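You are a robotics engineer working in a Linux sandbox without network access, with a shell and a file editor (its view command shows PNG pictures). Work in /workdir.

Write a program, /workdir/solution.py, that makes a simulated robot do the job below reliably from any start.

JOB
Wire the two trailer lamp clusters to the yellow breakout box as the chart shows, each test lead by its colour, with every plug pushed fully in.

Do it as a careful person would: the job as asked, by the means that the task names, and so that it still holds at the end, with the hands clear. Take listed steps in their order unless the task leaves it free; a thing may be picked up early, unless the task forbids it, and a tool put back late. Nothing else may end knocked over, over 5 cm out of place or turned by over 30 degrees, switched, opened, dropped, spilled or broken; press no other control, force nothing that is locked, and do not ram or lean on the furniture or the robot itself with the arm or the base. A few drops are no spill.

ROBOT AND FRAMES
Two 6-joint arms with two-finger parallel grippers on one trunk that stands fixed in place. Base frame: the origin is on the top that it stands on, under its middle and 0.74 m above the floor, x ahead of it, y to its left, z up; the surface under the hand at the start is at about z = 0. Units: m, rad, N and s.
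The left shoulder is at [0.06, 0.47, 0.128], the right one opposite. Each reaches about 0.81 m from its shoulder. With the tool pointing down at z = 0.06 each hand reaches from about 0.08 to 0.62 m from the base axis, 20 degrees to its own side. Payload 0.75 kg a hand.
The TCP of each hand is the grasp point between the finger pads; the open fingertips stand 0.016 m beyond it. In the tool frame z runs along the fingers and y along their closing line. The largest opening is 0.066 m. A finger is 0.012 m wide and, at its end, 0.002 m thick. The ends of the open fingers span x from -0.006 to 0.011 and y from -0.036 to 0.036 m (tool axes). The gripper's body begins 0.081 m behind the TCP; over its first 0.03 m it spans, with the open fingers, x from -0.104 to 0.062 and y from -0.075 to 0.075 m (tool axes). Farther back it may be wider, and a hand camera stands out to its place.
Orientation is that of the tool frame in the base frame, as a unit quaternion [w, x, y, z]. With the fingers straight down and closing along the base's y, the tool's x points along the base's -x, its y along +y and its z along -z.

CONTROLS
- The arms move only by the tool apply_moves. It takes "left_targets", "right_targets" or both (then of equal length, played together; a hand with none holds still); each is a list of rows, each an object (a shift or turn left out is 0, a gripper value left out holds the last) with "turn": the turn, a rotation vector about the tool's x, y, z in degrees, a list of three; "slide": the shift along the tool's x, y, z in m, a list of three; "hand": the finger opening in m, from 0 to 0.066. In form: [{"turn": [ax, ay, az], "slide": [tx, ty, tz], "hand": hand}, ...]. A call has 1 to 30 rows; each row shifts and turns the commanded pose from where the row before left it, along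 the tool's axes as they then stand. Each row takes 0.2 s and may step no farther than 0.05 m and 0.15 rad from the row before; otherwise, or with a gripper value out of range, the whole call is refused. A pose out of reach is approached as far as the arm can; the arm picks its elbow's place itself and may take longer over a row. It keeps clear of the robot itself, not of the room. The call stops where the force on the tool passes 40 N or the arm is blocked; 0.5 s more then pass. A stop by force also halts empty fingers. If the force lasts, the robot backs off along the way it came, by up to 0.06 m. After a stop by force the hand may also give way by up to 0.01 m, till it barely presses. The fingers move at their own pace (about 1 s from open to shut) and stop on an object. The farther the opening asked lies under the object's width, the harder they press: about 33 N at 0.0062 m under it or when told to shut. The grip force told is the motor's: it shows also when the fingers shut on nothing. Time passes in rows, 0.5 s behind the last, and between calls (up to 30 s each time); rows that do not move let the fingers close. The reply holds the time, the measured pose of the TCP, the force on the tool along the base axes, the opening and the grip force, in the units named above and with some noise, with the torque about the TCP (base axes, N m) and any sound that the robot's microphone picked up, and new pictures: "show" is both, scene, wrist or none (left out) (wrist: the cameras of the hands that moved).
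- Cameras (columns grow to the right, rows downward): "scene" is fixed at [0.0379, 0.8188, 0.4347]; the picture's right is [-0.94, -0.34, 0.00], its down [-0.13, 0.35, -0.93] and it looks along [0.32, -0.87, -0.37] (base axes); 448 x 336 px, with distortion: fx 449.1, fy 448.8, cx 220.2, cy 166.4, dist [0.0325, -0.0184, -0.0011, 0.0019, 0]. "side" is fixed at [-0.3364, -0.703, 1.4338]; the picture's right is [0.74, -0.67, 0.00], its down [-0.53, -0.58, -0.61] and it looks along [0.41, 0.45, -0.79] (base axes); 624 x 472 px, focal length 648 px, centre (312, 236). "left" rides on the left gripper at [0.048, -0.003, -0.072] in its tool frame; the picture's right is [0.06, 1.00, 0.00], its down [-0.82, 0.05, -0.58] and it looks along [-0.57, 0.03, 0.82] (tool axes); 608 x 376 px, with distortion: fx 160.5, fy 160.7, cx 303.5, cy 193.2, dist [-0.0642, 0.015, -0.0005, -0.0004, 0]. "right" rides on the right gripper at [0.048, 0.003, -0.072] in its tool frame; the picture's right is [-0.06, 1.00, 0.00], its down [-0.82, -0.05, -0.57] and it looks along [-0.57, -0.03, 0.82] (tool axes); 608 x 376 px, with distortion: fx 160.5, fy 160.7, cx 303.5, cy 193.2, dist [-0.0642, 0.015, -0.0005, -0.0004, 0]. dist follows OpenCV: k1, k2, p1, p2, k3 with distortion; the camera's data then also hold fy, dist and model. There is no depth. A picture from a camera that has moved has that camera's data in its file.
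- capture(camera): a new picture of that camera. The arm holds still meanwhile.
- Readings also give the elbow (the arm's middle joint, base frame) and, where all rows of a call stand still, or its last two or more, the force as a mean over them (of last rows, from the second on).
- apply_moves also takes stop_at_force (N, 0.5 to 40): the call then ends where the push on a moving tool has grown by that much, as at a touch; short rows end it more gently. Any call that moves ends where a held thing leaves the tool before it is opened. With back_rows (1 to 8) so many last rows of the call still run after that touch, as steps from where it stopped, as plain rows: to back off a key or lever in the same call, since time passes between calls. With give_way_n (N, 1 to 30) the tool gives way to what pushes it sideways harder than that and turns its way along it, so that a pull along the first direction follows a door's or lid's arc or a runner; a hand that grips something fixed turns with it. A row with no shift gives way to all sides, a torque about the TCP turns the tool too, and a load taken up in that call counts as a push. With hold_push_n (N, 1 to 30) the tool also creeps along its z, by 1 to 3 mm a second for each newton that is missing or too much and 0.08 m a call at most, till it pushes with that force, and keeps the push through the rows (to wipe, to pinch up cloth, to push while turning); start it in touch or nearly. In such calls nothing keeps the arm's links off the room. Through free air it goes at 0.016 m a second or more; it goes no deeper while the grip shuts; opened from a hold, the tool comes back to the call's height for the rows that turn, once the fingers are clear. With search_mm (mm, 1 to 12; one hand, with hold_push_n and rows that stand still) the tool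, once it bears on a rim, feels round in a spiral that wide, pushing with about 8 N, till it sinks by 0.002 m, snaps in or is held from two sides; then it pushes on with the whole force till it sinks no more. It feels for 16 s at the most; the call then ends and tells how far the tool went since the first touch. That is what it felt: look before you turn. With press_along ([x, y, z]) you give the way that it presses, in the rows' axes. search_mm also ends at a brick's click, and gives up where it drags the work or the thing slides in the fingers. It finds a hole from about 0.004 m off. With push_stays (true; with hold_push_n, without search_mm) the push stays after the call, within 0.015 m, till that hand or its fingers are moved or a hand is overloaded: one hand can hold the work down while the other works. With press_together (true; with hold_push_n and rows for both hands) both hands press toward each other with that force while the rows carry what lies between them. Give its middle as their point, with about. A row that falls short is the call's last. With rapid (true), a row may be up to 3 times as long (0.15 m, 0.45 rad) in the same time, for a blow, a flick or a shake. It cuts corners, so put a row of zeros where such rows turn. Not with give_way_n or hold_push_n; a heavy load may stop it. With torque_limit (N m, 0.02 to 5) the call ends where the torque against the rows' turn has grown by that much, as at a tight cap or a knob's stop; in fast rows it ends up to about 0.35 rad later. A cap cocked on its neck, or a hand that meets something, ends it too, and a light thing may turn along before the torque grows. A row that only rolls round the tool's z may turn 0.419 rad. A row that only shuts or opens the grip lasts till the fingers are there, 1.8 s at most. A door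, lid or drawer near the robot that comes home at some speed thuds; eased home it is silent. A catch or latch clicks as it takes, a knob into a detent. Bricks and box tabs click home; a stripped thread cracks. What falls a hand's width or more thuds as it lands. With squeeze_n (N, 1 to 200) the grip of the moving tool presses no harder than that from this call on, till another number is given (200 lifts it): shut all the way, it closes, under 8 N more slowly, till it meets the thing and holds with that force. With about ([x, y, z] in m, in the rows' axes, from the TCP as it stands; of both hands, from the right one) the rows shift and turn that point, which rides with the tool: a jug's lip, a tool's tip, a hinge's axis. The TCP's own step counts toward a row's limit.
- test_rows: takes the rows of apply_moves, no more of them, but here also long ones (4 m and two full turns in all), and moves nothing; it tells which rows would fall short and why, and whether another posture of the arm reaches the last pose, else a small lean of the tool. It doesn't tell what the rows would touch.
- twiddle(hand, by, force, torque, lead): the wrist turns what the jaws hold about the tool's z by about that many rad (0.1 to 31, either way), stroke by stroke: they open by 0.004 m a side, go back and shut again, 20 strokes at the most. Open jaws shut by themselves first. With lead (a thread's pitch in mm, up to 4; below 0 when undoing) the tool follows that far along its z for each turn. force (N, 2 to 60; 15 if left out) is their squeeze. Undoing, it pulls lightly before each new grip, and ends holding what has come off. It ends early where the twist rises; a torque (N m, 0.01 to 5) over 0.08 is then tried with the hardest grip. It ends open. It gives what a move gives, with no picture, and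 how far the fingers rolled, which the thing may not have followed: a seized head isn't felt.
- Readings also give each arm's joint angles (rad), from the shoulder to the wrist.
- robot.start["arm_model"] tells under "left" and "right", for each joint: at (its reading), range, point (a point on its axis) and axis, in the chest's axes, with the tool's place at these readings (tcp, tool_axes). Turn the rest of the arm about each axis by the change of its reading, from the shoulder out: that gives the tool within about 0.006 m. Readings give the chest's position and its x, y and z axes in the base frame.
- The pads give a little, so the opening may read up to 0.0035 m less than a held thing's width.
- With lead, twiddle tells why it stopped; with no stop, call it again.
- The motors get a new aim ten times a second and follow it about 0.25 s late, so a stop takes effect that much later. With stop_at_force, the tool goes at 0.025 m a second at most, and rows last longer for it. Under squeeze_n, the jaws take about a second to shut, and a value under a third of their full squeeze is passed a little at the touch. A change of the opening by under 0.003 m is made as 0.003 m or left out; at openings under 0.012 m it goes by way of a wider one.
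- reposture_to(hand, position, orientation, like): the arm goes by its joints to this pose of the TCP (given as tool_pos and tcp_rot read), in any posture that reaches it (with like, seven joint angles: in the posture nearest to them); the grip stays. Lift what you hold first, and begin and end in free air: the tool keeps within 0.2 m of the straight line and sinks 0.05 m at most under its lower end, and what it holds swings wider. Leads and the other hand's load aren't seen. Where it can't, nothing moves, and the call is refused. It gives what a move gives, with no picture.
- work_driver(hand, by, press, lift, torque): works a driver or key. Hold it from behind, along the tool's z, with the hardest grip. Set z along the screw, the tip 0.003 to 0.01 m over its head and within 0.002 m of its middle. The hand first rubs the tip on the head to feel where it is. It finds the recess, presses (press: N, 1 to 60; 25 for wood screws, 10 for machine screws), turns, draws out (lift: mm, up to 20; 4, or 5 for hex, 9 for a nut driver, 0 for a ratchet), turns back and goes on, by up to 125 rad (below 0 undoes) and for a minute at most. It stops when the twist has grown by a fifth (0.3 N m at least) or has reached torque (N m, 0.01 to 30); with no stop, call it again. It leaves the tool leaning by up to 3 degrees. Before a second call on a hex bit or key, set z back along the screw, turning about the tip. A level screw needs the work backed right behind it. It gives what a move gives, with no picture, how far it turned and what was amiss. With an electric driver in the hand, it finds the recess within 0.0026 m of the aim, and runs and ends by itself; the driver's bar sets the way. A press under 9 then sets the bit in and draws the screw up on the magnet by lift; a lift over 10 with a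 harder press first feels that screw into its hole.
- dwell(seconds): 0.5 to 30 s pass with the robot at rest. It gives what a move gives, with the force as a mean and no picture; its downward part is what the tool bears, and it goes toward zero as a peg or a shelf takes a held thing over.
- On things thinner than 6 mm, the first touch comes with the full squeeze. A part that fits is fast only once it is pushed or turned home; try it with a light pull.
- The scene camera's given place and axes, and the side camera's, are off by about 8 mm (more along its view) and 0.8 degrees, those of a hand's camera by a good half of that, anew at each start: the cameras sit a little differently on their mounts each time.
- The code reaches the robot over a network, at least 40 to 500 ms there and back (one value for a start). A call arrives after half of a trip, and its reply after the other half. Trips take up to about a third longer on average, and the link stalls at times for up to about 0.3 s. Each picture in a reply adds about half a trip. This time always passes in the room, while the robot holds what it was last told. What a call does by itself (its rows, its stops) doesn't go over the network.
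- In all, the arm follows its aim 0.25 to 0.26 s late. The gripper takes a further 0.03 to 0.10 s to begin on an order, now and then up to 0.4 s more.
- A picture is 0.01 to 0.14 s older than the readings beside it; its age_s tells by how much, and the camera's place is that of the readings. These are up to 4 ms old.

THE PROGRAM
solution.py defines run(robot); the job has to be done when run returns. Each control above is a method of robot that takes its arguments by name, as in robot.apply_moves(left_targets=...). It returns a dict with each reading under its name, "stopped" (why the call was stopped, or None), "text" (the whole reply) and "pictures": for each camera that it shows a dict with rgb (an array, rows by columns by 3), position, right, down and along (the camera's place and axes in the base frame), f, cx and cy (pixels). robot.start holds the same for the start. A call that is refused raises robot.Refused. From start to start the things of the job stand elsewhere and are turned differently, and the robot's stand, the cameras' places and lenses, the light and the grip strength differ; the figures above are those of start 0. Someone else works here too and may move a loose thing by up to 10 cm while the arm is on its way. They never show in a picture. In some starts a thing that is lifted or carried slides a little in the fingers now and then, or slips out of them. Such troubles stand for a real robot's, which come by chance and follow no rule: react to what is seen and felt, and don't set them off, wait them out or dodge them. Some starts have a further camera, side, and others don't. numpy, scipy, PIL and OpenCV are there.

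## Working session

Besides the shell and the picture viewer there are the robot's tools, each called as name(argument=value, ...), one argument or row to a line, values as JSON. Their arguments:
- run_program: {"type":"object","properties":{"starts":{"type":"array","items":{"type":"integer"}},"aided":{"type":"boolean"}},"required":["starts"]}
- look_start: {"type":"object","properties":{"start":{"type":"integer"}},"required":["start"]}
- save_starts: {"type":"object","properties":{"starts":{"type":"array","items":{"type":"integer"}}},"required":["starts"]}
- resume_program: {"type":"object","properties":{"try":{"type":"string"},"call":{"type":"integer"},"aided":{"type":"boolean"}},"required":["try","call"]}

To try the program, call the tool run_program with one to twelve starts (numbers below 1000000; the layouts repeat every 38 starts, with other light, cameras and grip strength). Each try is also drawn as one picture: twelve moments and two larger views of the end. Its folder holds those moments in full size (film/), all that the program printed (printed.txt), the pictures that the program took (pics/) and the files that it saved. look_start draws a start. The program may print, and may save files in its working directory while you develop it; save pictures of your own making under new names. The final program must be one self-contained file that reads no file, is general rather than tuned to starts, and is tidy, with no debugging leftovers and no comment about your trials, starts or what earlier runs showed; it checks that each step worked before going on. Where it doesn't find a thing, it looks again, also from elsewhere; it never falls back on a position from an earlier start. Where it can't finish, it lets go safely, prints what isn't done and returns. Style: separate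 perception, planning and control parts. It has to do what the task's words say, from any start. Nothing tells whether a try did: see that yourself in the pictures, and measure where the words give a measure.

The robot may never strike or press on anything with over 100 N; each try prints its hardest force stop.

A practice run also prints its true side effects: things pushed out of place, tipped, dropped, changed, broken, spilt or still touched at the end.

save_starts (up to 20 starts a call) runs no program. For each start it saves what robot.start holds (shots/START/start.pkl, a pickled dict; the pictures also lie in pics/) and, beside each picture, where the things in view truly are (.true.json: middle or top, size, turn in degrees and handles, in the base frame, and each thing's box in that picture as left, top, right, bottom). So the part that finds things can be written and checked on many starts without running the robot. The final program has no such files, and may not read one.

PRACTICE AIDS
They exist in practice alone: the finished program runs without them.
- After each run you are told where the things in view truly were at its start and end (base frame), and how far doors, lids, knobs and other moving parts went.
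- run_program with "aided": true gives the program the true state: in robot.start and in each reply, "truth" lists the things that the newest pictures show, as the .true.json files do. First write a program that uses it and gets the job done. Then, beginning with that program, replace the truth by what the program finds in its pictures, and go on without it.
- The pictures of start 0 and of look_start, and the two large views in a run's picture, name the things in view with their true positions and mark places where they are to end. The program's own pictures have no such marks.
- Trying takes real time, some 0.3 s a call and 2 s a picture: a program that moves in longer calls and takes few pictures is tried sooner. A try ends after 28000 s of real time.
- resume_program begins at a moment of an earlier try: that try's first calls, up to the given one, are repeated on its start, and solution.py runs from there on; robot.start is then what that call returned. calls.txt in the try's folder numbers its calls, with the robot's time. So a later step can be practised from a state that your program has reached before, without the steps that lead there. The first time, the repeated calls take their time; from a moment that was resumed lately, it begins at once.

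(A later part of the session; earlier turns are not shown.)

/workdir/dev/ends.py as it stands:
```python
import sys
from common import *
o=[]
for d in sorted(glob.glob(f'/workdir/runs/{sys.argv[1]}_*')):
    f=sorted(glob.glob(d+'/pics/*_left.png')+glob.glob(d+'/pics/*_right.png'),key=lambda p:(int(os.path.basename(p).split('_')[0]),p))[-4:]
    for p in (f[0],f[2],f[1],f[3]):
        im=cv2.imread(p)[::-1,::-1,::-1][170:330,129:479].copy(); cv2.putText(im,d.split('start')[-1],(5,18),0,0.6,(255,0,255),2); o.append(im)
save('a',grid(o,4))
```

run_program(
  starts=[1032,1033,1034,1035,1036,1037,1038,1039],
)

```text
start 1032: the program ran to its end; ended at 1217 s after 793 calls; force stops 0; side effects: none; picture: runs/065_start1032/film.png
truly, at the start (base frame, m): yellow test lead middle [0.237, 0.109, 0.003]; yellow plug middle [0.355, 0.138, 0.007], turned -88.0 degrees; yellow plug middle [0.356, 0.088, 0.007], turned -88.0 degrees; blue test lead middle [0.202, -0.073, 0.003]; blue plug middle [0.322, -0.053, 0.007], turned -93.0 degrees; blue plug middle [0.319, -0.103, 0.007], turned -93.0 degrees; black test lead middle [0.25, 0.348, 0.003]; black plug middle [0.369, 0.365, 0.007], turned -94.0 degrees; black plug middle [0.366, 0.315, 0.007], turned -94.0 degrees; brown test lead middle [0.269, 0.252, 0.003]; brown plug middle [0.387, 0.224, 0.007], turned -115.0 degrees; brown plug middle [0.365, 0.179, 0.007], turned -115.0 degrees; red test lead middle [0.23, -0.182, 0.003]; red plug middle [0.351, -0.174, 0.007], turned -98.0 degrees; red plug middle [0.344, -0.223, 0.007], turned -98.0 degrees; green test lead middle [0.26, 0.041, 0.003]
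truly, at the end (base frame, m): yellow test lead middle [0.33, 0.203, 0.016]; yellow plug middle [0.437, 0.301, 0.036], turned -90.0 degrees; yellow plug middle [0.437, 0.101, 0.036], turned -90.0 degrees; blue test lead middle [0.332, 0.14, 0.029]; blue plug middle [0.437, 0.067, 0.036], turned -90.0 degrees; blue plug middle [0.437, 0.209, 0.036], turned -144.0 degrees; black test lead middle [0.323, 0.199, 0.016]; black plug middle [0.437, 0.255, 0.036], turned -90.0 degrees; black plug middle [0.437, 0.135, 0.036], turned -90.0 degrees; brown test lead middle [0.341, -0.091, 0.016]; brown plug middle [0.451, -0.156, 0.036], turned -103.0 degrees; brown plug middle [0.437, -0.035, 0.036], turned -90.0 degrees; red test lead middle [0.336, -0.044, 0.02]; red plug middle [0.437, 0.033, 0.037], turned -90.0 degrees; red plug middle [0.461, -0.112, 0.036], turned -103.0 degrees; green test lead middle [0.331, -0.097, 0.017]

start 1033: the program ran to its end; ended at 1571 s after 886 calls; force stops 1, the hardest at 40 N; side effects: none; picture: runs/065_start1033/film.png
truly, at the start (base frame, m): yellow test lead middle [0.246, 0.046, 0.003]; yellow plug middle [0.336, 0.127, 0.007], turned -60.0 degrees; yellow plug middle [0.361, 0.084, 0.007], turned -60.0 degrees; blue test lead middle [0.236, -0.085, 0.003]; blue plug middle [0.357, -0.088, 0.007], turned -99.0 degrees; blue plug middle [0.346, -0.136, 0.007], turned -102.0 degrees; black test lead middle [0.193, 0.24, 0.003]; black plug middle [0.294, 0.307, 0.007], turned -63.0 degrees; black plug middle [0.311, 0.265, 0.007], turned -69.0 degrees; brown test lead middle [0.28, 0.199, 0.003]; brown plug middle [0.396, 0.237, 0.007], turned -76.0 degrees; brown plug middle [0.399, 0.187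, 0.007], turned -85.0 degrees; red test lead middle [0.263, -0.212, 0.003]; red plug middle [0.384, -0.198, 0.007], turned -95.0 degrees; red plug middle [0.379, -0.248, 0.007], turned -95.0 degrees; green test lead middle [0.247, -0.039, 0.003]
truly, at the end (base frame, m): yellow test lead middle [0.334, 0.208, 0.018]; yellow plug middle [0.423, 0.098, 0.036], turned 89.0 degrees; yellow plug middle [0.452, 0.305, 0.036], turned -96.0 degrees; blue test lead middle [0.365, 0.183, 0.03]; blue plug middle [0.423, 0.064, 0.036], turned -91.0 degrees; blue plug middle [0.443, 0.213, 0.036], turned 85.0 degrees; black test lead middle [0.323, 0.211, 0.017]; black plug middle [0.448, 0.259, 0.036], turned -96.0 degrees; black plug middle [0.423, 0.132, 0.036], turned -90.0 degrees; brown test lead middle [0.356, -0.119, 0.021]; brown plug middle [0.422, -0.038, 0.036], turned -91.0 degrees; brown plug middle [0.441, -0.161, 0.036], turned 90.0 degrees; red test lead middle [0.321, -0.067, 0.022]; red plug middle [0.423, 0.03, 0.036], turned -91.0 degrees; red plug middle [0.438, -0.115, 0.036], turned -86.0 degrees; green test lead middle [0.33, -0.102, 0.02]
Trying anew: stopped in row 3 (left hand): the force on the tool passed its limit at 40 N (the readings are from after the stop); the commanded pose is now the measured one.

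start 1034: the program ran to its end; ended at 1844 s after 931 calls; force stops 0; side effects: none; picture: runs/065_start1034/film.png
truly, at the start (base frame, m): yellow test lead middle [0.226, 0.119, 0.003]; yellow plug middle [0.347, 0.124, 0.007], turned -100.0 degrees; yellow plug middle [0.339, 0.075, 0.007], turned -100.0 degrees; blue test lead middle [0.199, -0.071, 0.003]; blue plug middle [0.321, -0.064, 0.007], turned -99.0 degrees; blue plug middle [0.31, -0.12, 0.007], turned -99.0 degrees; black test lead middle [0.286, 0.388, 0.003]; black plug middle [0.406, 0.374, 0.007], turned -108.0 degrees; black plug middle [0.391, 0.327, 0.007], turned -108.0 degrees; brown test lead middle [0.231, 0.225, 0.003]; brown plug middle [0.352, 0.225, 0.007], turned -102.0 degrees; brown plug middle [0.341, 0.176, 0.007], turned -102.0 degrees; red test lead middle [0.265, -0.131, 0.003]; red plug middle [0.383, -0.103, 0.007], turned -92.0 degrees; red plug middle [0.384, -0.154, 0.007], turned -89.0 degrees; green test lead middle [0.289, -0.022, 0.002]
truly, at the end (base frame, m): yellow test lead middle [0.332, 0.207, 0.019]; yellow plug middle [0.441, 0.301, 0.036], turned -87.0 degrees; yellow plug middle [0.437, 0.101, 0.036], turned -90.0 degrees; blue test lead middle [0.339, 0.137, 0.022]; blue plug middle [0.437, 0.067, 0.036], turned 91.0 degrees; blue plug middle [0.446, 0.209, 0.036], turned -87.0 degrees; black test lead middle [0.326, 0.21, 0.022]; black plug middle [0.444, 0.255, 0.036], turned -87.0 degrees; black plug middle [0.437, 0.135, 0.036], turned -156.0 degrees; brown test lead middle [0.38, -0.123, 0.021]; brown plug middle [0.437, -0.035, 0.036], turned -90.0 degrees; brown plug middle [0.441, -0.16, 0.036], turned 145.0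 degrees; red test lead middle [0.338, -0.039, 0.025]; red plug middle [0.445, -0.114, 0.036], turned -96.0 degrees; red plug middle [0.437, 0.033, 0.036], turned -89.0 degrees; green test lead middle [0.347, -0.095, 0.023]
Trying anew: the grip on the black plug is not clean.
Trying anew: the grip on the black plug is not clean.

start 1035: the program ran to its end; ended at 1698 s after 1006 calls; force stops 0; side effects: none; picture: runs/065_start1035/film.png
truly, at the start (base frame, m): yellow test lead middle [0.278, 0.142, 0.003]; yellow plug middle [0.399, 0.134, 0.007], turned -102.0 degrees; yellow plug middle [0.385, 0.085, 0.007], turned -108.0 degrees; blue test lead middle [0.266, -0.138, 0.008]; blue plug middle [0.378, -0.094, 0.007], turned -85.0 degrees; blue plug middle [0.382, -0.144, 0.007], turned -85.0 degrees; black test lead middle [0.221, 0.251, 0.003]; black plug middle [0.331, 0.321, 0.007], turned -65.0 degrees; black plug middle [0.327, 0.275, 0.007], turned -59.0 degrees; brown test lead middle [0.274, 0.201, 0.004]; brown plug middle [0.393, 0.225, 0.007], turned -90.0 degrees; brown plug middle [0.391, 0.175, 0.007], turned -94.0 degrees; red test lead middle [0.186, -0.128, 0.003]; red plug middle [0.304, -0.157, 0.007], turned -116.0 degrees; red plug middle [0.282, -0.202, 0.007], turned -116.0 degrees; green test lead middle [0.277, 0.006, 0.003]
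truly, at the end (base frame, m): yellow test lead middle [0.346, 0.226, 0.027]; yellow plug middle [0.436, 0.101, 0.036], turned -90.0 degrees; yellow plug middle [0.437, 0.301, 0.036], turned -90.0 degrees; blue test lead middle [0.324, 0.132, 0.021]; blue plug middle [0.437, 0.209, 0.036], turned -90.0 degrees; blue plug middle [0.437, 0.067, 0.036], turned -90.0 degrees; black test lead middle [0.323, 0.194, 0.018]; black plug middle [0.437, 0.255, 0.036], turned -90.0 degrees; black plug middle [0.437, 0.135, 0.036], turned -90.0 degrees; brown test lead middle [0.34, -0.098, 0.017]; brown plug middle [0.448, -0.152, 0.036], turned -98.0 degrees; brown plug middle [0.437, -0.035, 0.036], turned -90.0 degrees; red test lead middle [0.332, -0.045, 0.02]; red plug middle [0.437, 0.033, 0.036], turned -90.0 degrees; red plug middle [0.455, -0.107, 0.036], turned -98.0 degrees; green test lead middle [0.331, -0.098, 0.017]
Trying anew: the grip on the yellow plug is not clean.
Trying anew: the yellow plug was not where it could be gripped.
Trying anew: the yellow plug is not held well.

start 1036: the program ran to its end; ended at 1356 s after 874 calls; force stops 0; side effects: none; picture: runs/065_start1036/film.png
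truly, at the start (base frame, m): yellow test lead middle [0.244, 0.076, 0.003]; yellow plug middle [0.355, 0.129, 0.007], turned -76.0 degrees; yellow plug middle [0.364, 0.08, 0.007], turned -83.0 degrees; blue test lead middle [0.277, -0.13, 0.003]; blue plug middle [0.393, -0.094, 0.007], turned -84.0 degrees; blue plug middle [0.398, -0.143, 0.007], turned -84.0 degrees; black test lead middle [0.161, 0.299, 0.003]; black plug middle [0.283, 0.309, 0.007], turned -102.0 degrees; black plug middle [0.273, 0.255, 0.007], turned -92.0 degrees; brown test lead middle [0.257, 0.263, 0.003]; brown plug middle [0.378, 0.251, 0.007], turned -109.0 degrees; brown plug middle [0.362, 0.204, 0.007], turned -106.0 degrees; red test lead middle [0.169, -0.169, 0.003]; red plug middle [0.288, -0.144, 0.007], turned -90.0 degrees; red plug middle [0.288, -0.194, 0.007], turned -90.0 degrees; green test lead middle [0.25, 0.01, 0.003]
truly, at the end (base frame, m): yellow test lead middle [0.339, 0.201, 0.024]; yellow plug middle [0.431, 0.308, 0.036], turned 93.0 degrees; yellow plug middle [0.436, 0.101, 0.036], turned 91.0 degrees; blue test lead middle [0.333, 0.138, 0.025]; blue plug middle [0.436, 0.217, 0.036], turned 93.0 degrees; blue plug middle [0.437, 0.067, 0.036], turned 87.0 degrees; black test lead middle [0.326, 0.197, 0.029]; black plug middle [0.437, 0.135, 0.036], turned -90.0 degrees; black plug middle [0.434, 0.262, 0.036], turned 177.0 degrees; brown test lead middle [0.35, -0.109, 0.035]; brown plug middle [0.437, -0.035, 0.036], turned -90.0 degrees; brown plug middle [0.449, -0.16, 0.037], turned 89.0 degrees; red test lead middle [0.33, -0.044, 0.018]; red plug middle [0.437, 0.033, 0.036], turned -90.0 degrees; red plug middle [0.45, -0.114, 0.036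], turned -91.0 degrees; green test lead middle [0.336, -0.11, 0.019]
Trying anew: the blue plug is not held well.
Trying anew: the brown plug is not held well.

start 1037: the program ran to its end; ended at 1439 s after 852 calls; force stops 0; side effects: none; picture: runs/065_start1037/film.png
truly, at the start (base frame, m): yellow test lead middle [0.24, 0.16, 0.003]; yellow plug middle [0.357, 0.123, 0.007], turned -109.0 degrees; yellow plug middle [0.331, 0.085, 0.007], turned -121.0 degrees; blue test lead middle [0.204, -0.05, 0.003]; blue plug middle [0.323, -0.07, 0.007], turned -107.0 degrees; blue plug middle [0.307, -0.115, 0.007], turned -107.0 degrees; black test lead middle [0.267, 0.346, 0.003]; black plug middle [0.385, 0.32, 0.007], turned -114.0 degrees; black plug middle [0.365, 0.274, 0.007], turned -114.0 degrees; brown test lead middle [0.275, 0.205, 0.003]; brown plug middle [0.394, 0.233, 0.007], turned -89.0 degrees; brown plug middle [0.394, 0.183, 0.007], turned -89.0 degrees; red test lead middle [0.277, -0.176, 0.003]; red plug middle [0.396, -0.199, 0.007], turned -113.0 degrees; red plug middle [0.377, -0.245, 0.007], turned -113.0 degrees; green test lead middle [0.279, -0.032, 0.003]
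truly, at the end (base frame, m): yellow test lead middle [0.328, 0.193, 0.02]; yellow plug middle [0.437, 0.101, 0.036], turned 90.0 degrees; yellow plug middle [0.433, 0.304, 0.036], turned 96.0 degrees; blue test lead middle [0.344, 0.134, 0.022]; blue plug middle [0.437, 0.067, 0.036], turned 114.0 degrees; blue plug middle [0.441, 0.212, 0.036], turned -85.0 degrees; black test lead middle [0.322, 0.198, 0.018]; black plug middle [0.437, 0.258, 0.036], turned -85.0 degrees; black plug middle [0.437, 0.135, 0.036], turned -90.0 degrees; brown test lead middle [0.35, -0.112, 0.027]; brown plug middle [0.436, -0.035, 0.036], turned -90.0 degrees; brown plug middle [0.437, -0.155, 0.036], turned 105.0 degrees; red test lead middle [0.325, -0.054, 0.019]; red plug middle [0.437, 0.033, 0.036], turned -90.0 degrees; red plug middle [0.437, -0.109, 0.036], turned -90.0 degrees; green test lead middle [0.333, -0.099, 0.027]

start 1038: the program ran to its end; ended at 1327 s after 839 calls; force stops 0; side effects: none; picture: runs/065_start1038/film.png
truly, at the start (base frame, m): yellow test lead middle [0.289, 0.103, 0.003]; yellow plug middle [0.41, 0.109, 0.007], turned -99.0 degrees; yellow plug middle [0.402, 0.06, 0.007], turned -99.0 degrees; blue test lead middle [0.224, -0.116, 0.004]; blue plug middle [0.343, -0.086, 0.007], turned -82.0 degrees; blue plug middle [0.342, -0.132, 0.007], turned -85.0 degrees; black test lead middle [0.266, 0.3, 0.003]; black plug middle [0.384, 0.325, 0.007], turned -90.0 degrees; black plug middle [0.384, 0.275, 0.007], turned -90.0 degrees; brown test lead middle [0.199, 0.152, 0.003]; brown plug middle [0.321, 0.152, 0.007], turned -102.0 degrees; brown plug middle [0.309, 0.103, 0.007], turned -102.0 degrees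; red test lead middle [0.277, -0.254, 0.003]; red plug middle [0.395, -0.225, 0.007], turned -88.0 degrees; red plug middle [0.397, -0.275, 0.007], turned -88.0 degrees; green test lead middle [0.266, -0.072, 0.003]
truly, at the end (base frame, m): yellow test lead middle [0.338, 0.2, 0.018]; yellow plug middle [0.44, 0.302, 0.036], turned -84.0 degrees; yellow plug middle [0.451, 0.101, 0.036], turned -92.0 degrees; blue test lead middle [0.336, 0.139, 0.017]; blue plug middle [0.45, 0.211, 0.036], turned -84.0 degrees; blue plug middle [0.449, 0.067, 0.036], turned -92.0 degrees; black test lead middle [0.334, 0.194, 0.015]; black plug middle [0.445, 0.256, 0.036], turned -84.0 degrees; black plug middle [0.452, 0.135, 0.036], turned -92.0 degrees; brown test lead middle [0.333, -0.097, 0.014]; brown plug middle [0.446, -0.035, 0.036], turned -92.0 degrees; brown plug middle [0.447, -0.154, 0.036], turned -90.0 degrees; red test lead middle [0.336, -0.054, 0.024]; red plug middle [0.448, 0.034, 0.036], turned -93.0 degrees; red plug middle [0.447, -0.108, 0.036], turned -90.0 degrees; green test lead middle [0.342, -0.092, 0.019]

start 1039: the program ran to its end; ended at 1534 s after 1034 calls; force stops 0; side effects: none; picture: runs/065_start1039/film.png
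truly, at the start (base frame, m): yellow test lead middle [0.262, 0.084, 0.003]; yellow plug middle [0.379, 0.122, 0.007], turned -82.0 degrees; yellow plug middle [0.382, 0.073, 0.007], turned -84.0 degrees; blue test lead middle [0.256, -0.134, 0.003]; blue plug middle [0.356, -0.068, 0.007], turned -71.0 degrees; blue plug middle [0.376, -0.112, 0.007], turned -71.0 degrees; black test lead middle [0.279, 0.273, 0.003]; black plug middle [0.389, 0.319, 0.007], turned -86.0 degrees; black plug middle [0.402, 0.27, 0.007], turned -80.0 degrees; brown test lead middle [0.215, 0.252, 0.004]; brown plug middle [0.33, 0.219, 0.007], turned -114.0 degrees; brown plug middle [0.309, 0.174, 0.007], turned -120.0 degrees; red test lead middle [0.243, -0.167, 0.005]; red plug middle [0.364, -0.188, 0.007], turned -113.0 degrees; red plug middle [0.343, -0.234, 0.007], turned -111.0 degrees; green test lead middle [0.235, -0.013, 0.003]
truly, at the end (base frame, m): yellow test lead middle [0.333, 0.208, 0.017]; yellow plug middle [0.441, 0.31, 0.036], turned -86.0 degrees; yellow plug middle [0.436, 0.101, 0.036], turned -90.0 degrees; blue test lead middle [0.33, 0.148, 0.015]; blue plug middle [0.446, 0.218, 0.036], turned -86.0 degrees; blue plug middle [0.437, 0.067, 0.036], turned -90.0 degrees; black test lead middle [0.334, 0.199, 0.03]; black plug middle [0.437, 0.135, 0.036], turned -89.0 degrees; black plug middle [0.444, 0.264, 0.036], turned -86.0 degrees; brown test lead middle [0.348, -0.108, 0.034]; brown plug middle [0.437, -0.035, 0.036], turned -90.0 degrees; brown plug middle [0.434, -0.155, 0.036], turned 88.0 degrees; red test lead middle [0.328, -0.039, 0.028]; red plug middle [0.436, -0.109, 0.036], turned -150.0 degrees; red plug middle [0.436, 0.033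, 0.036], turned -90.0 degrees; green test lead middle [0.328, -0.099, 0.015]
Trying anew: the blue plug is not held well.
Trying anew: a cord is caught.
Trying anew: the grip on the brown plug is not clean.
```

```bash
cd /workdir/dev; cmp ../solution.py final065.py && echo same; python ends.py 065
```

```text
same
```

View /workdir/view/a.png

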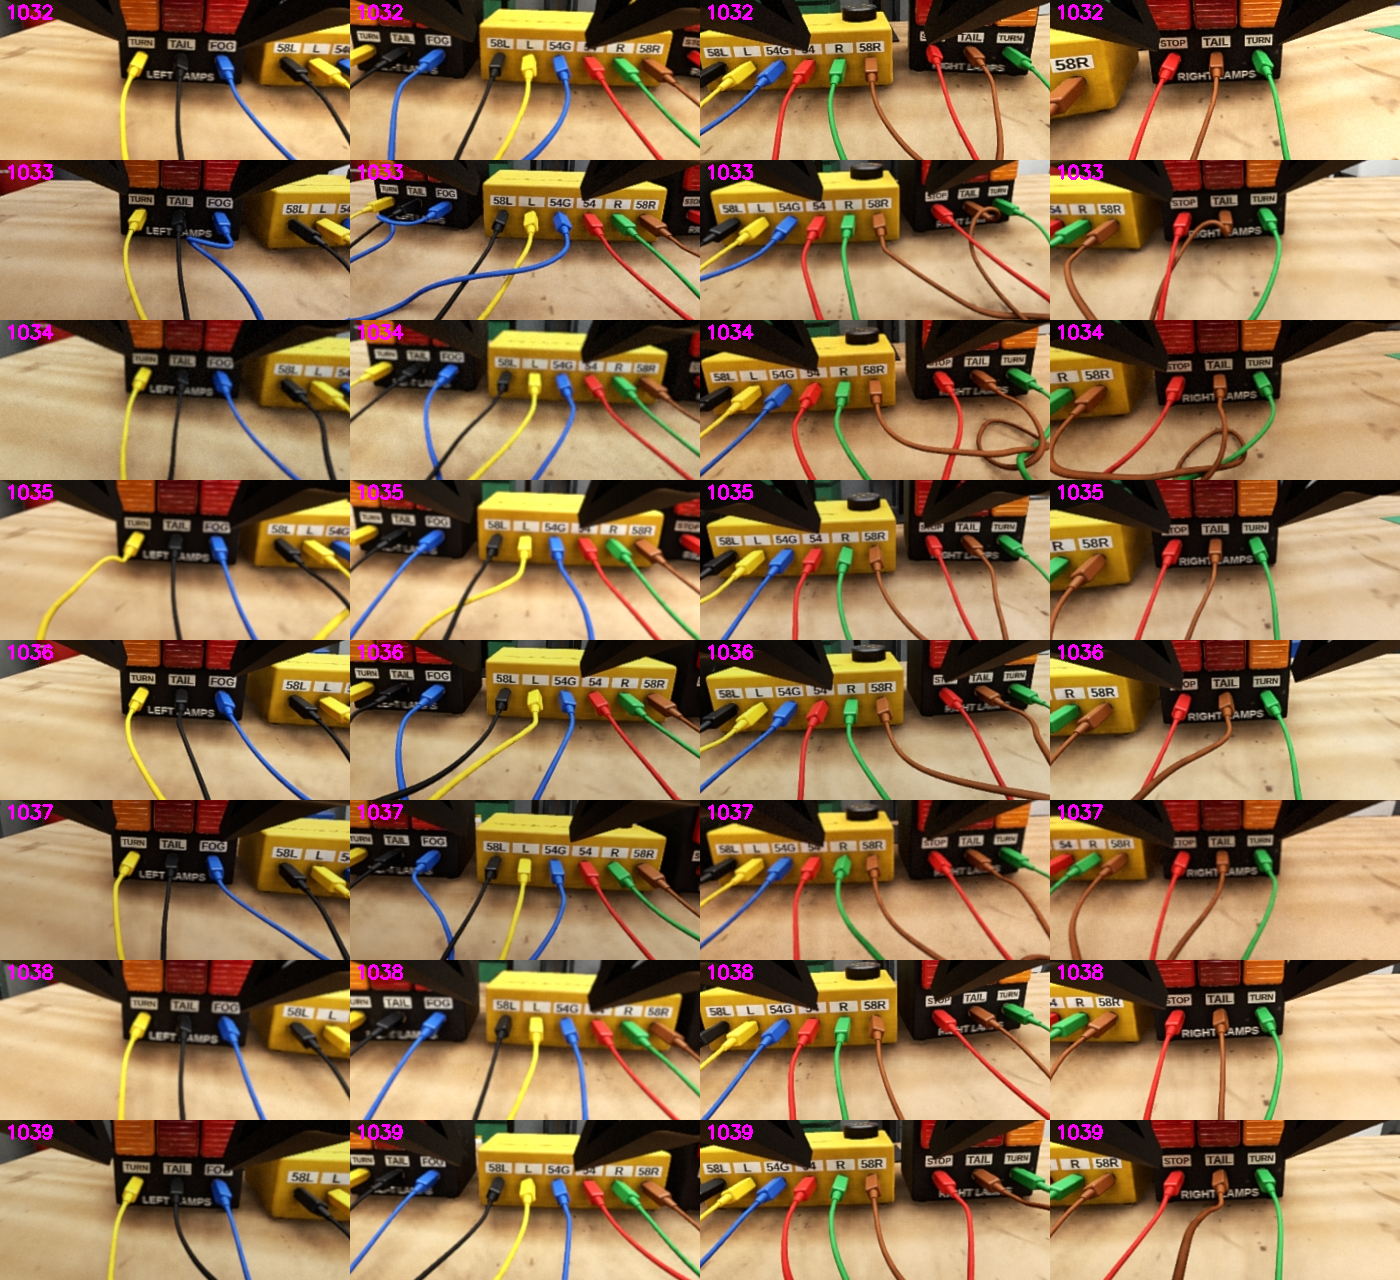

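run_program(
  starts=[1040,1041,1042,1043,1044,1045,1046,1047],
)

```text
start 1040: the program ran to its end; ended at 2600 s after 1900 calls; force stops 1, the hardest at 40 N; side effects: none; picture: runs/066_start1040/film.png
truly, at the start (base frame, m): yellow test lead middle [0.276, 0.15, 0.003]; yellow plug middle [0.392, 0.183, 0.007], turned -86.0 degrees; yellow plug middle [0.396, 0.133, 0.007], turned -86.0 degrees; blue test lead middle [0.225, -0.06, 0.003]; blue plug middle [0.343, -0.033, 0.007], turned -89.0 degrees; blue plug middle [0.344, -0.083, 0.007], turned -89.0 degrees; black test lead middle [0.265, 0.351, 0.003]; black plug middle [0.377, 0.396, 0.007], turned -80.0 degrees; black plug middle [0.386, 0.347, 0.007], turned -80.0 degrees; brown test lead middle [0.25, 0.235, 0.003]; brown plug middle [0.362, 0.282, 0.007], turned -79.0 degrees; brown plug middle [0.371, 0.233, 0.007], turned -79.0 degrees; red test lead middle [0.28, -0.175, 0.003]; red plug middle [0.402, -0.169, 0.007], turned -99.0 degrees; red plug middle [0.394, -0.219, 0.007], turned -99.0 degrees; green test lead middle [0.261, 0.033, 0.003]
truly, at the end (base frame, m): yellow test lead middle [0.331, 0.279, 0.017]; yellow plug middle [0.452, 0.352, 0.036], turned -84.0 degrees; yellow plug middle [0.43, 0.178, 0.036], turned -106.0 degrees; blue test lead middle [0.329, 0.226, 0.019]; blue plug middle [0.462, 0.261, 0.036], turned -84.0 degrees; blue plug middle [0.42, 0.146, 0.036], turned -106.0 degrees; black test lead middle [0.333, 0.276, 0.019]; black plug middle [0.457, 0.307, 0.036], turned -84.0 degrees; black plug middle [0.439, 0.211, 0.036], turned -106.0 degrees; brown test lead middle [0.329, 0.065, 0.035]; brown plug middle [0.43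, -0.055, 0.036], turned -133.0 degrees; brown plug middle [0.392, 0.048, 0.036], turned -106.0 degrees; red test lead middle [0.369, 0.062, 0.024]; red plug middle [0.412, 0.113, 0.036], turned 66.0 degrees; red plug middle [0.461, -0.021, 0.036], turned -132.0 degrees; green test lead middle [0.309, 0.042, 0.017]
Trying anew: a cord is caught.
Trying anew: the grip on the red plug is not clean.
Trying anew: a cord is caught.
Trying anew: a cord is caught.
Trying anew: a cord is caught.
Trying anew: a cord is caught.
Trying anew: a cord is caught.
Trying anew: a cord is caught.
Trying anew: stopped in row 3 (left hand): the force on the tool passed its limit at 40 N (the readings are from after the stop); the commanded pose is now the measured one.
Trying anew: the grip on the red plug is not clean.
Trying anew: the brown plug was not where it could be gripped.
Trying anew: a cord is caught.
Trying anew: a cord is caught.
Trying anew: a cord is caught.
Trying anew: a cord is caught.
Trying anew: a cord is caught.
Trying anew: the brown plug is not held well.
Trying anew: the grip on the red plug is not clean.
Trying anew: a cord is caught.
Trying anew: a cord is caught.
Trying anew: the grip on the red plug is not clean.
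Trying anew: the grip on the red plug is not clean.
Trying anew: the red plug is not held well.
Trying anew: the grip on the red plug is not clean.
Trying anew: the red plug was not where it could be gripped.
Trying anew: the red plug was not where it could be gripped.

start 1041: the program ran to its end; ended at 1283 s after 833 calls; force stops 0; side effects: none; picture: runs/066_start1041/film.png
truly, at the start (base frame, m): yellow test lead middle [0.262, 0.053, 0.003]; yellow plug middle [0.373, 0.109, 0.007], turned -73.0 degrees; yellow plug middle [0.379, 0.063, 0.007], turned -70.0 degrees; blue test lead middle [0.267, -0.058, 0.003]; blue plug middle [0.384, -0.066, 0.007], turned -104.0 degrees; blue plug middle [0.378, -0.113, 0.007], turned -108.0 degrees; black test lead middle [0.258, 0.267, 0.003]; black plug middle [0.369, 0.316, 0.007], turned -78.0 degrees; black plug middle [0.379, 0.267, 0.007], turned -78.0 degrees; brown test lead middle [0.23, 0.161, 0.003]; brown plug middle [0.344, 0.202, 0.007], turned -82.0 degrees; brown plug middle [0.351, 0.153, 0.007], turned -82.0 degrees; red test lead middle [0.261, -0.208, 0.003]; red plug middle [0.381, -0.193, 0.007], turned -95.0 degrees; red plug middle [0.377, -0.242, 0.007], turned -95.0 degrees; green test lead middle [0.271, -0.001, 0.003]
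truly, at the end (base frame, m): yellow test lead middle [0.335, 0.207, 0.018]; yellow plug middle [0.447, 0.303, 0.036], turned -89.0 degrees; yellow plug middle [0.437, 0.101, 0.036], turned -90.0 degrees; blue test lead middle [0.329, 0.139, 0.021]; blue plug middle [0.437, 0.067, 0.036], turned 90.0 degrees; blue plug middle [0.448, 0.211, 0.036], turned 91.0 degrees; black test lead middle [0.329, 0.201, 0.015]; black plug middle [0.448, 0.257, 0.036], turned -89.0 degrees; black plug middle [0.437, 0.135, 0.036], turned -90.0 degrees; brown test lead middle [0.34, -0.087, 0.032]; brown plug middle [0.437, -0.035, 0.036], turned 94.0 degrees; brown plug middle [0.439, -0.164, 0.036], turned -89.0 degrees; red test lead middle [0.325, -0.052, 0.021]; red plug middle [0.437, 0.033, 0.037], turned -90.0 degrees; red plug middle [0.438, -0.118, 0.036], turned -89.0 degrees; green test lead middle [0.334, -0.111, 0.018]

start 1042: the program ran to its end; ended at 1331 s after 839 calls; force stops 0; side effects: none; picture: runs/066_start1042/film.png
truly, at the start (base frame, m): yellow test lead middle [0.267, 0.14, 0.003]; yellow plug middle [0.39, 0.122, 0.007], turned -110.0 degrees; yellow plug middle [0.367, 0.077, 0.007], turned -107.0 degrees; blue test lead middle [0.244, -0.132, 0.003]; blue plug middle [0.356, -0.084, 0.007], turned -78.0 degrees; blue plug middle [0.366, -0.133, 0.007], turned -78.0 degrees; black test lead middle [0.262, 0.33, 0.003]; black plug middle [0.383, 0.322, 0.007], turned -105.0 degrees; black plug middle [0.369, 0.274, 0.007], turned -105.0 degrees; brown test lead middle [0.229, 0.176, 0.003]; brown plug middle [0.341, 0.222, 0.007], turned -79.0 degrees; brown plug middle [0.35, 0.173, 0.007], turned -79.0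 degrees; red test lead middle [0.308, -0.259, 0.003]; red plug middle [0.408, -0.191, 0.007], turned -68.0 degrees; red plug middle [0.427, -0.237, 0.007], turned -68.0 degrees; green test lead middle [0.239, -0.035, 0.003]
truly, at the end (base frame, m): yellow test lead middle [0.355, 0.199, 0.022]; yellow plug middle [0.436, 0.096, 0.036], turned -131.0 degrees; yellow plug middle [0.45, 0.299, 0.036], turned 91.0 degrees; blue test lead middle [0.333, 0.148, 0.017]; blue plug middle [0.452, 0.207, 0.036], turned -89.0 degrees; blue plug middle [0.437, 0.062, 0.036], turned -88.0 degrees; black test lead middle [0.343, 0.192, 0.015]; black plug middle [0.435, 0.13, 0.036], turned -95.0 degrees; black plug middle [0.451, 0.253, 0.036], turned -88.0 degrees; brown test lead middle [0.34, -0.111, 0.015]; brown plug middle [0.442, -0.04, 0.036], turned -87.0 degrees; brown plug middle [0.465, -0.155, 0.036], turned -90.0 degrees; red test lead middle [0.339, -0.057, 0.018]; red plug middle [0.439, 0.028, 0.036], turned -87.0 degrees; red plug middle [0.465, -0.109, 0.036], turned -90.0 degrees; green test lead middle [0.346, -0.112, 0.018]

start 1043: the program ran to its end; ended at 1533 s after 920 calls; force stops 0; side effects: none; picture: runs/066_start1043/film.png
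truly, at the start (base frame, m): yellow test lead middle [0.268, 0.16, 0.003]; yellow plug middle [0.39, 0.161, 0.007], turned -101.0 degrees; yellow plug middle [0.38, 0.112, 0.007], turned -101.0 degrees; blue test lead middle [0.258, -0.082, 0.003]; blue plug middle [0.362, -0.019, 0.007], turned -71.0 degrees; blue plug middle [0.379, -0.067, 0.007], turned -71.0 degrees; black test lead middle [0.305, 0.421, 0.003]; black plug middle [0.426, 0.42, 0.007], turned -102.0 degrees; black plug middle [0.415, 0.371, 0.007], turned -102.0 degrees; brown test lead middle [0.216, 0.282, 0.003]; brown plug middle [0.337, 0.269, 0.007], turned -108.0 degrees; brown plug middle [0.321, 0.221, 0.007], turned -108.0 degrees; red test lead middle [0.209, -0.167, 0.003]; red plug middle [0.322, -0.121, 0.007], turned -80.0 degrees; red plug middle [0.33, -0.171, 0.007], turned -80.0 degrees; green test lead middle [0.267, 0.032, 0.003]
truly, at the end (base frame, m): yellow test lead middle [0.341, 0.274, 0.028]; yellow plug middle [0.414, 0.168, 0.036], turned -98.0 degrees; yellow plug middle [0.456, 0.356, 0.036], turned -88.0 degrees; blue test lead middle [0.325, 0.223, 0.016]; blue plug middle [0.459, 0.264, 0.036], turned -88.0 degrees; blue plug middle [0.411, 0.134, 0.036], turned -98.0 degrees; black test lead middle [0.326, 0.28, 0.022]; black plug middle [0.458, 0.31, 0.036], turned -88.0 degrees; black plug middle [0.419, 0.202, 0.036], turned -97.0 degrees; brown test lead middle [0.32, -0.04, 0.026]; brown plug middle [0.434, -0.108, 0.036], turned -93.0 degrees; brown plug middle [0.396, 0.033, 0.036], turned -98.0 degrees; red test lead middle [0.313, 0.004, 0.016]; red plug middle [0.406, 0.101, 0.036], turned -98.0 degrees; red plug middle [0.436, -0.062,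 0.036], turned -92.0 degrees; green test lead middle [0.316, -0.037, 0.019]
Trying anew: the yellow plug was not where it could be gripped.
Trying anew: the yellow plug was not where it could be gripped.
Trying anew: the yellow plug was not where it could be gripped.
Trying anew: the grip on the yellow plug is not clean.
Trying anew: a cord is caught.

start 1044: the program ran to its end; ended at 1380 s after 889 calls; force stops 0; side effects: none; picture: runs/066_start1044/film.png
truly, at the start (base frame, m): yellow test lead middle [0.25, 0.146, 0.003]; yellow plug middle [0.369, 0.171, 0.007], turned -90.0 degrees; yellow plug middle [0.369, 0.121, 0.007], turned -90.0 degrees; blue test lead middle [0.273, -0.052, 0.003]; blue plug middle [0.391, -0.022, 0.007], turned -87.0 degrees; blue plug middle [0.393, -0.072, 0.007], turned -87.0 degrees; black test lead middle [0.259, 0.386, 0.003]; black plug middle [0.38, 0.4, 0.007], turned -95.0 degrees; black plug middle [0.375, 0.351, 0.007], turned -95.0 degrees; brown test lead middle [0.232, 0.282, 0.003]; brown plug middle [0.351, 0.304, 0.007], turned -91.0 degrees; brown plug middle [0.35, 0.254, 0.007], turned -91.0 degrees; red test lead middle [0.148, -0.018, 0.003]; red plug middle [0.269, -0.002, 0.007], turned -94.0 degrees; red plug middle [0.265, -0.052, 0.007], turned -94.0 degrees; green test lead middle [0.271, 0.074, 0.003]
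truly, at the end (base frame, m): yellow test lead middle [0.328, 0.253, 0.024]; yellow plug middle [0.437, 0.351, 0.036], turned -90.0 degrees; yellow plug middle [0.437, 0.151, 0.036], turned -90.0 degrees; blue test lead middle [0.337, 0.201, 0.02]; blue plug middle [0.437, 0.117, 0.036], turned -91.0 degrees; blue plug middle [0.437, 0.259, 0.036], turned 89.0 degrees; black test lead middle [0.321, 0.246, 0.025]; black plug middle [0.437, 0.305, 0.036], turned -90.0 degrees; black plug middle [0.437, 0.185, 0.036], turned -90.0 degrees; brown test lead middle [0.325, -0.045, 0.019]; brown plug middle [0.437, 0.015, 0.036], turned -90.0 degrees; brown plug middle [0.444, -0.108, 0.036], turned -92.0 degrees; red test lead middle [0.328, 0.005, 0.017]; red plug middle [0.437, 0.083, 0.036], turned -90.0 degrees; red plug middle [0.446, -0.062, 0.036], turned -93.0 degrees; green test lead middle [0.332, -0.053, 0.016]

start 1045: the program ran to its end; ended at 1168 s after 794 calls; force stops 0; side effects: none; picture: runs/066_start1045/film.png
truly, at the start (base frame, m): yellow test lead middle [0.249, 0.131, 0.003]; yellow plug middle [0.364, 0.171, 0.007], turned -83.0 degrees; yellow plug middle [0.37, 0.121, 0.007], turned -83.0 degrees; blue test lead middle [0.231, -0.04, 0.003]; blue plug middle [0.349, -0.009, 0.007], turned -87.0 degrees; blue plug middle [0.351, -0.059, 0.007], turned -87.0 degrees; black test lead middle [0.277, 0.298, 0.003]; black plug middle [0.381, 0.36, 0.007], turned -71.0 degrees; black plug middle [0.397, 0.313, 0.007], turned -71.0 degrees; brown test lead middle [0.28, 0.209, 0.003]; brown plug middle [0.39, 0.261, 0.007], turned -76.0 degrees; brown plug middle [0.401, 0.212, 0.007], turned -76.0 degrees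; red test lead middle [0.256, -0.202, 0.003]; red plug middle [0.373, -0.17, 0.007], turned -86.0 degrees; red plug middle [0.376, -0.22, 0.007], turned -86.0 degrees; green test lead middle [0.256, 0.055, 0.003]
truly, at the end (base frame, m): yellow test lead middle [0.34, 0.26, 0.018]; yellow plug middle [0.456, 0.354, 0.036], turned -87.0 degrees; yellow plug middle [0.437, 0.151, 0.036], turned -90.0 degrees; blue test lead middle [0.336, 0.198, 0.019]; blue plug middle [0.462, 0.263, 0.036], turned -87.0 degrees; blue plug middle [0.437, 0.117, 0.036], turned -90.0 degrees; black test lead middle [0.334, 0.256, 0.015]; black plug middle [0.459, 0.309, 0.036], turned -86.0 degrees; black plug middle [0.437, 0.185, 0.036], turned -90.0 degrees; brown test lead middle [0.369, -0.074, 0.02]; brown plug middle [0.437, 0.015, 0.036], turned -90.0 degrees; brown plug middle [0.441, -0.112, 0.036], turned -96.0 degrees; red test lead middle [0.336, 0.011, 0.028]; red plug middle [0.445, -0.066, 0.036], turned -95.0 degrees; red plug middle [0.438, 0.083, 0.036], turned -150.0 degrees; green test lead middle [0.331, -0.055, 0.017]
Trying anew: the yellow plug was not where it could be gripped.

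start 1046: the program ran to its end; ended at 1629 s after 930 calls; force stops 0; side effects: none; picture: runs/066_start1046/film.png
truly, at the start (base frame, m): yellow test lead middle [0.255, 0.09, 0.003]; yellow plug middle [0.368, 0.134, 0.007], turned -81.0 degrees; yellow plug middle [0.376, 0.085, 0.007], turned -81.0 degrees; blue test lead middle [0.26, -0.155, 0.003]; blue plug middle [0.357, -0.083, 0.007], turned -65.0 degrees; blue plug middle [0.379, -0.128, 0.007], turned -65.0 degrees; black test lead middle [0.185, 0.271, 0.003]; black plug middle [0.304, 0.296, 0.007], turned -90.0 degrees; black plug middle [0.303, 0.246, 0.007], turned -90.0 degrees; brown test lead middle [0.272, 0.21, 0.002]; brown plug middle [0.392, 0.238, 0.007], turned -95.0 degrees; brown plug middle [0.388, 0.188, 0.007], turned -95.0 degrees; red test lead middle [0.212, -0.26, 0.003]; red plug middle [0.311, -0.189, 0.007], turned -66.0 degrees; red plug middle [0.331, -0.235, 0.007], turned -66.0 degrees; green test lead middle [0.228, -0.015, 0.003]
truly, at the end (base frame, m): yellow test lead middle [0.333, 0.198, 0.018]; yellow plug middle [0.441, 0.306, 0.036], turned -82.0 degrees; yellow plug middle [0.436, 0.1, 0.036], turned -90.0 degrees; blue test lead middle [0.344, 0.14, 0.026]; blue plug middle [0.437, 0.066, 0.036], turned 131.0 degrees; blue plug middle [0.455, 0.215, 0.036], turned -82.0 degrees; black test lead middle [0.339, 0.196, 0.022]; black plug middle [0.436, 0.134, 0.036], turned -96.0 degrees; black plug middle [0.448, 0.261, 0.036], turned -81.0 degrees; brown test lead middle [0.337, -0.095, 0.021]; brown plug middle [0.438, -0.158, 0.036], turned -96.0 degrees; brown plug middle [0.437, -0.036, 0.036], turned -90.0 degrees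; red test lead middle [0.332, -0.037, 0.029]; red plug middle [0.443, -0.112, 0.036], turned -96.0 degrees; red plug middle [0.437, 0.033, 0.036], turned -149.0 degrees; green test lead middle [0.328, -0.1, 0.016]
Trying anew: a cord is caught.
Trying anew: a cord is caught.

start 1047: the program ran to its end; ended at 1478 s after 959 calls; force stops 0; side effects: none; picture: runs/066_start1047/film.png
truly, at the start (base frame, m): yellow test lead middle [0.249, -0.01, 0.003]; yellow plug middle [0.337, 0.071, 0.007], turned -58.0 degrees; yellow plug middle [0.364, 0.03, 0.007], turned -60.0 degrees; blue test lead middle [0.251, -0.131, 0.003]; blue plug middle [0.372, -0.14, 0.007], turned -106.0 degrees; blue plug middle [0.358, -0.188, 0.007], turned -106.0 degrees; black test lead middle [0.248, 0.324, 0.003]; black plug middle [0.368, 0.314, 0.007], turned -107.0 degrees; black plug middle [0.354, 0.266, 0.007], turned -107.0 degrees; brown test lead middle [0.257, 0.156, 0.003]; brown plug middle [0.376, 0.18, 0.007], turned -91.0 degrees; brown plug middle [0.375, 0.13, 0.007], turned -91.0 degrees; red test lead middle [0.254, -0.258, 0.003]; red plug middle [0.375, -0.269, 0.007], turned -107.0 degrees; red plug middle [0.36, -0.317, 0.007], turned -107.0 degrees; green test lead middle [0.242, 0.013, 0.004]
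truly, at the end (base frame, m): yellow test lead middle [0.335, 0.147, 0.016]; yellow plug middle [0.446, 0.249, 0.036], turned -84.0 degrees; yellow plug middle [0.437, 0.051, 0.036], turned -90.0 degrees; blue test lead middle [0.334, 0.089, 0.016]; blue plug middle [0.456, 0.157, 0.036], turned -84.0 degrees; blue plug middle [0.437, 0.017, 0.036], turned -90.0 degrees; black test lead middle [0.329, 0.141, 0.019]; black plug middle [0.451, 0.203, 0.036], turned -83.0 degrees; black plug middle [0.437, 0.085, 0.036], turned -90.0 degrees; brown test lead middle [0.322, -0.156, 0.017]; brown plug middle [0.438, -0.085, 0.036], turned -90.0 degrees; brown plug middle [0.435, -0.211, 0.036], turned -93.0 degrees; red test lead middle [0.334, -0.086, 0.026]; red plug middle [0.438, -0.165, 0.036], turned -94.0 degrees; red plug middle [0.437, -0.017, 0.036], turned 161.0 degrees; green test lead middle [0.337, -0.147, 0.027]
Trying anew: the yellow plug was not where it could be gripped.
Trying anew: the grip on the green plug is not clean.
Trying anew: the green plug is not held well.
Trying anew: the grip on the green plug is not clean.
```

```bash
cd /workdir/dev; python ends.py 066; cmp ../solution.py final065.py && echo same; cat ../runs/06[56]_*/printed.txt | sed -E 's/(yellow|blue|black|brown|red|green)/X/' | cut -c1-90 | sort | uniq -c; for d in ../runs/06[56]_*; do echo -n "$(basename $d):$(grep -c Trying $d/printed.txt) "; done
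```

```text
same
     18 Trying anew: a cord is caught.
      2 Trying anew: stopped in row 3 (left hand): the force on the tool passed its limit at 40 N 
      7 Trying anew: the X plug is not held well.
      9 Trying anew: the X plug was not where it could be gripped.
     13 Trying anew: the grip on the X plug is not clean.
065_start1032:0 065_start1033:1 065_start1034:2 065_start1035:3 065_start1036:2 065_start1037:0 065_start1038:0 065_start1039:3 066_start1040:26 066_start1041:0 066_start1042:0 066_start1043:5 066_start1044:0 066_start1045:1 066_start1046:2 066_start1047:4 
```

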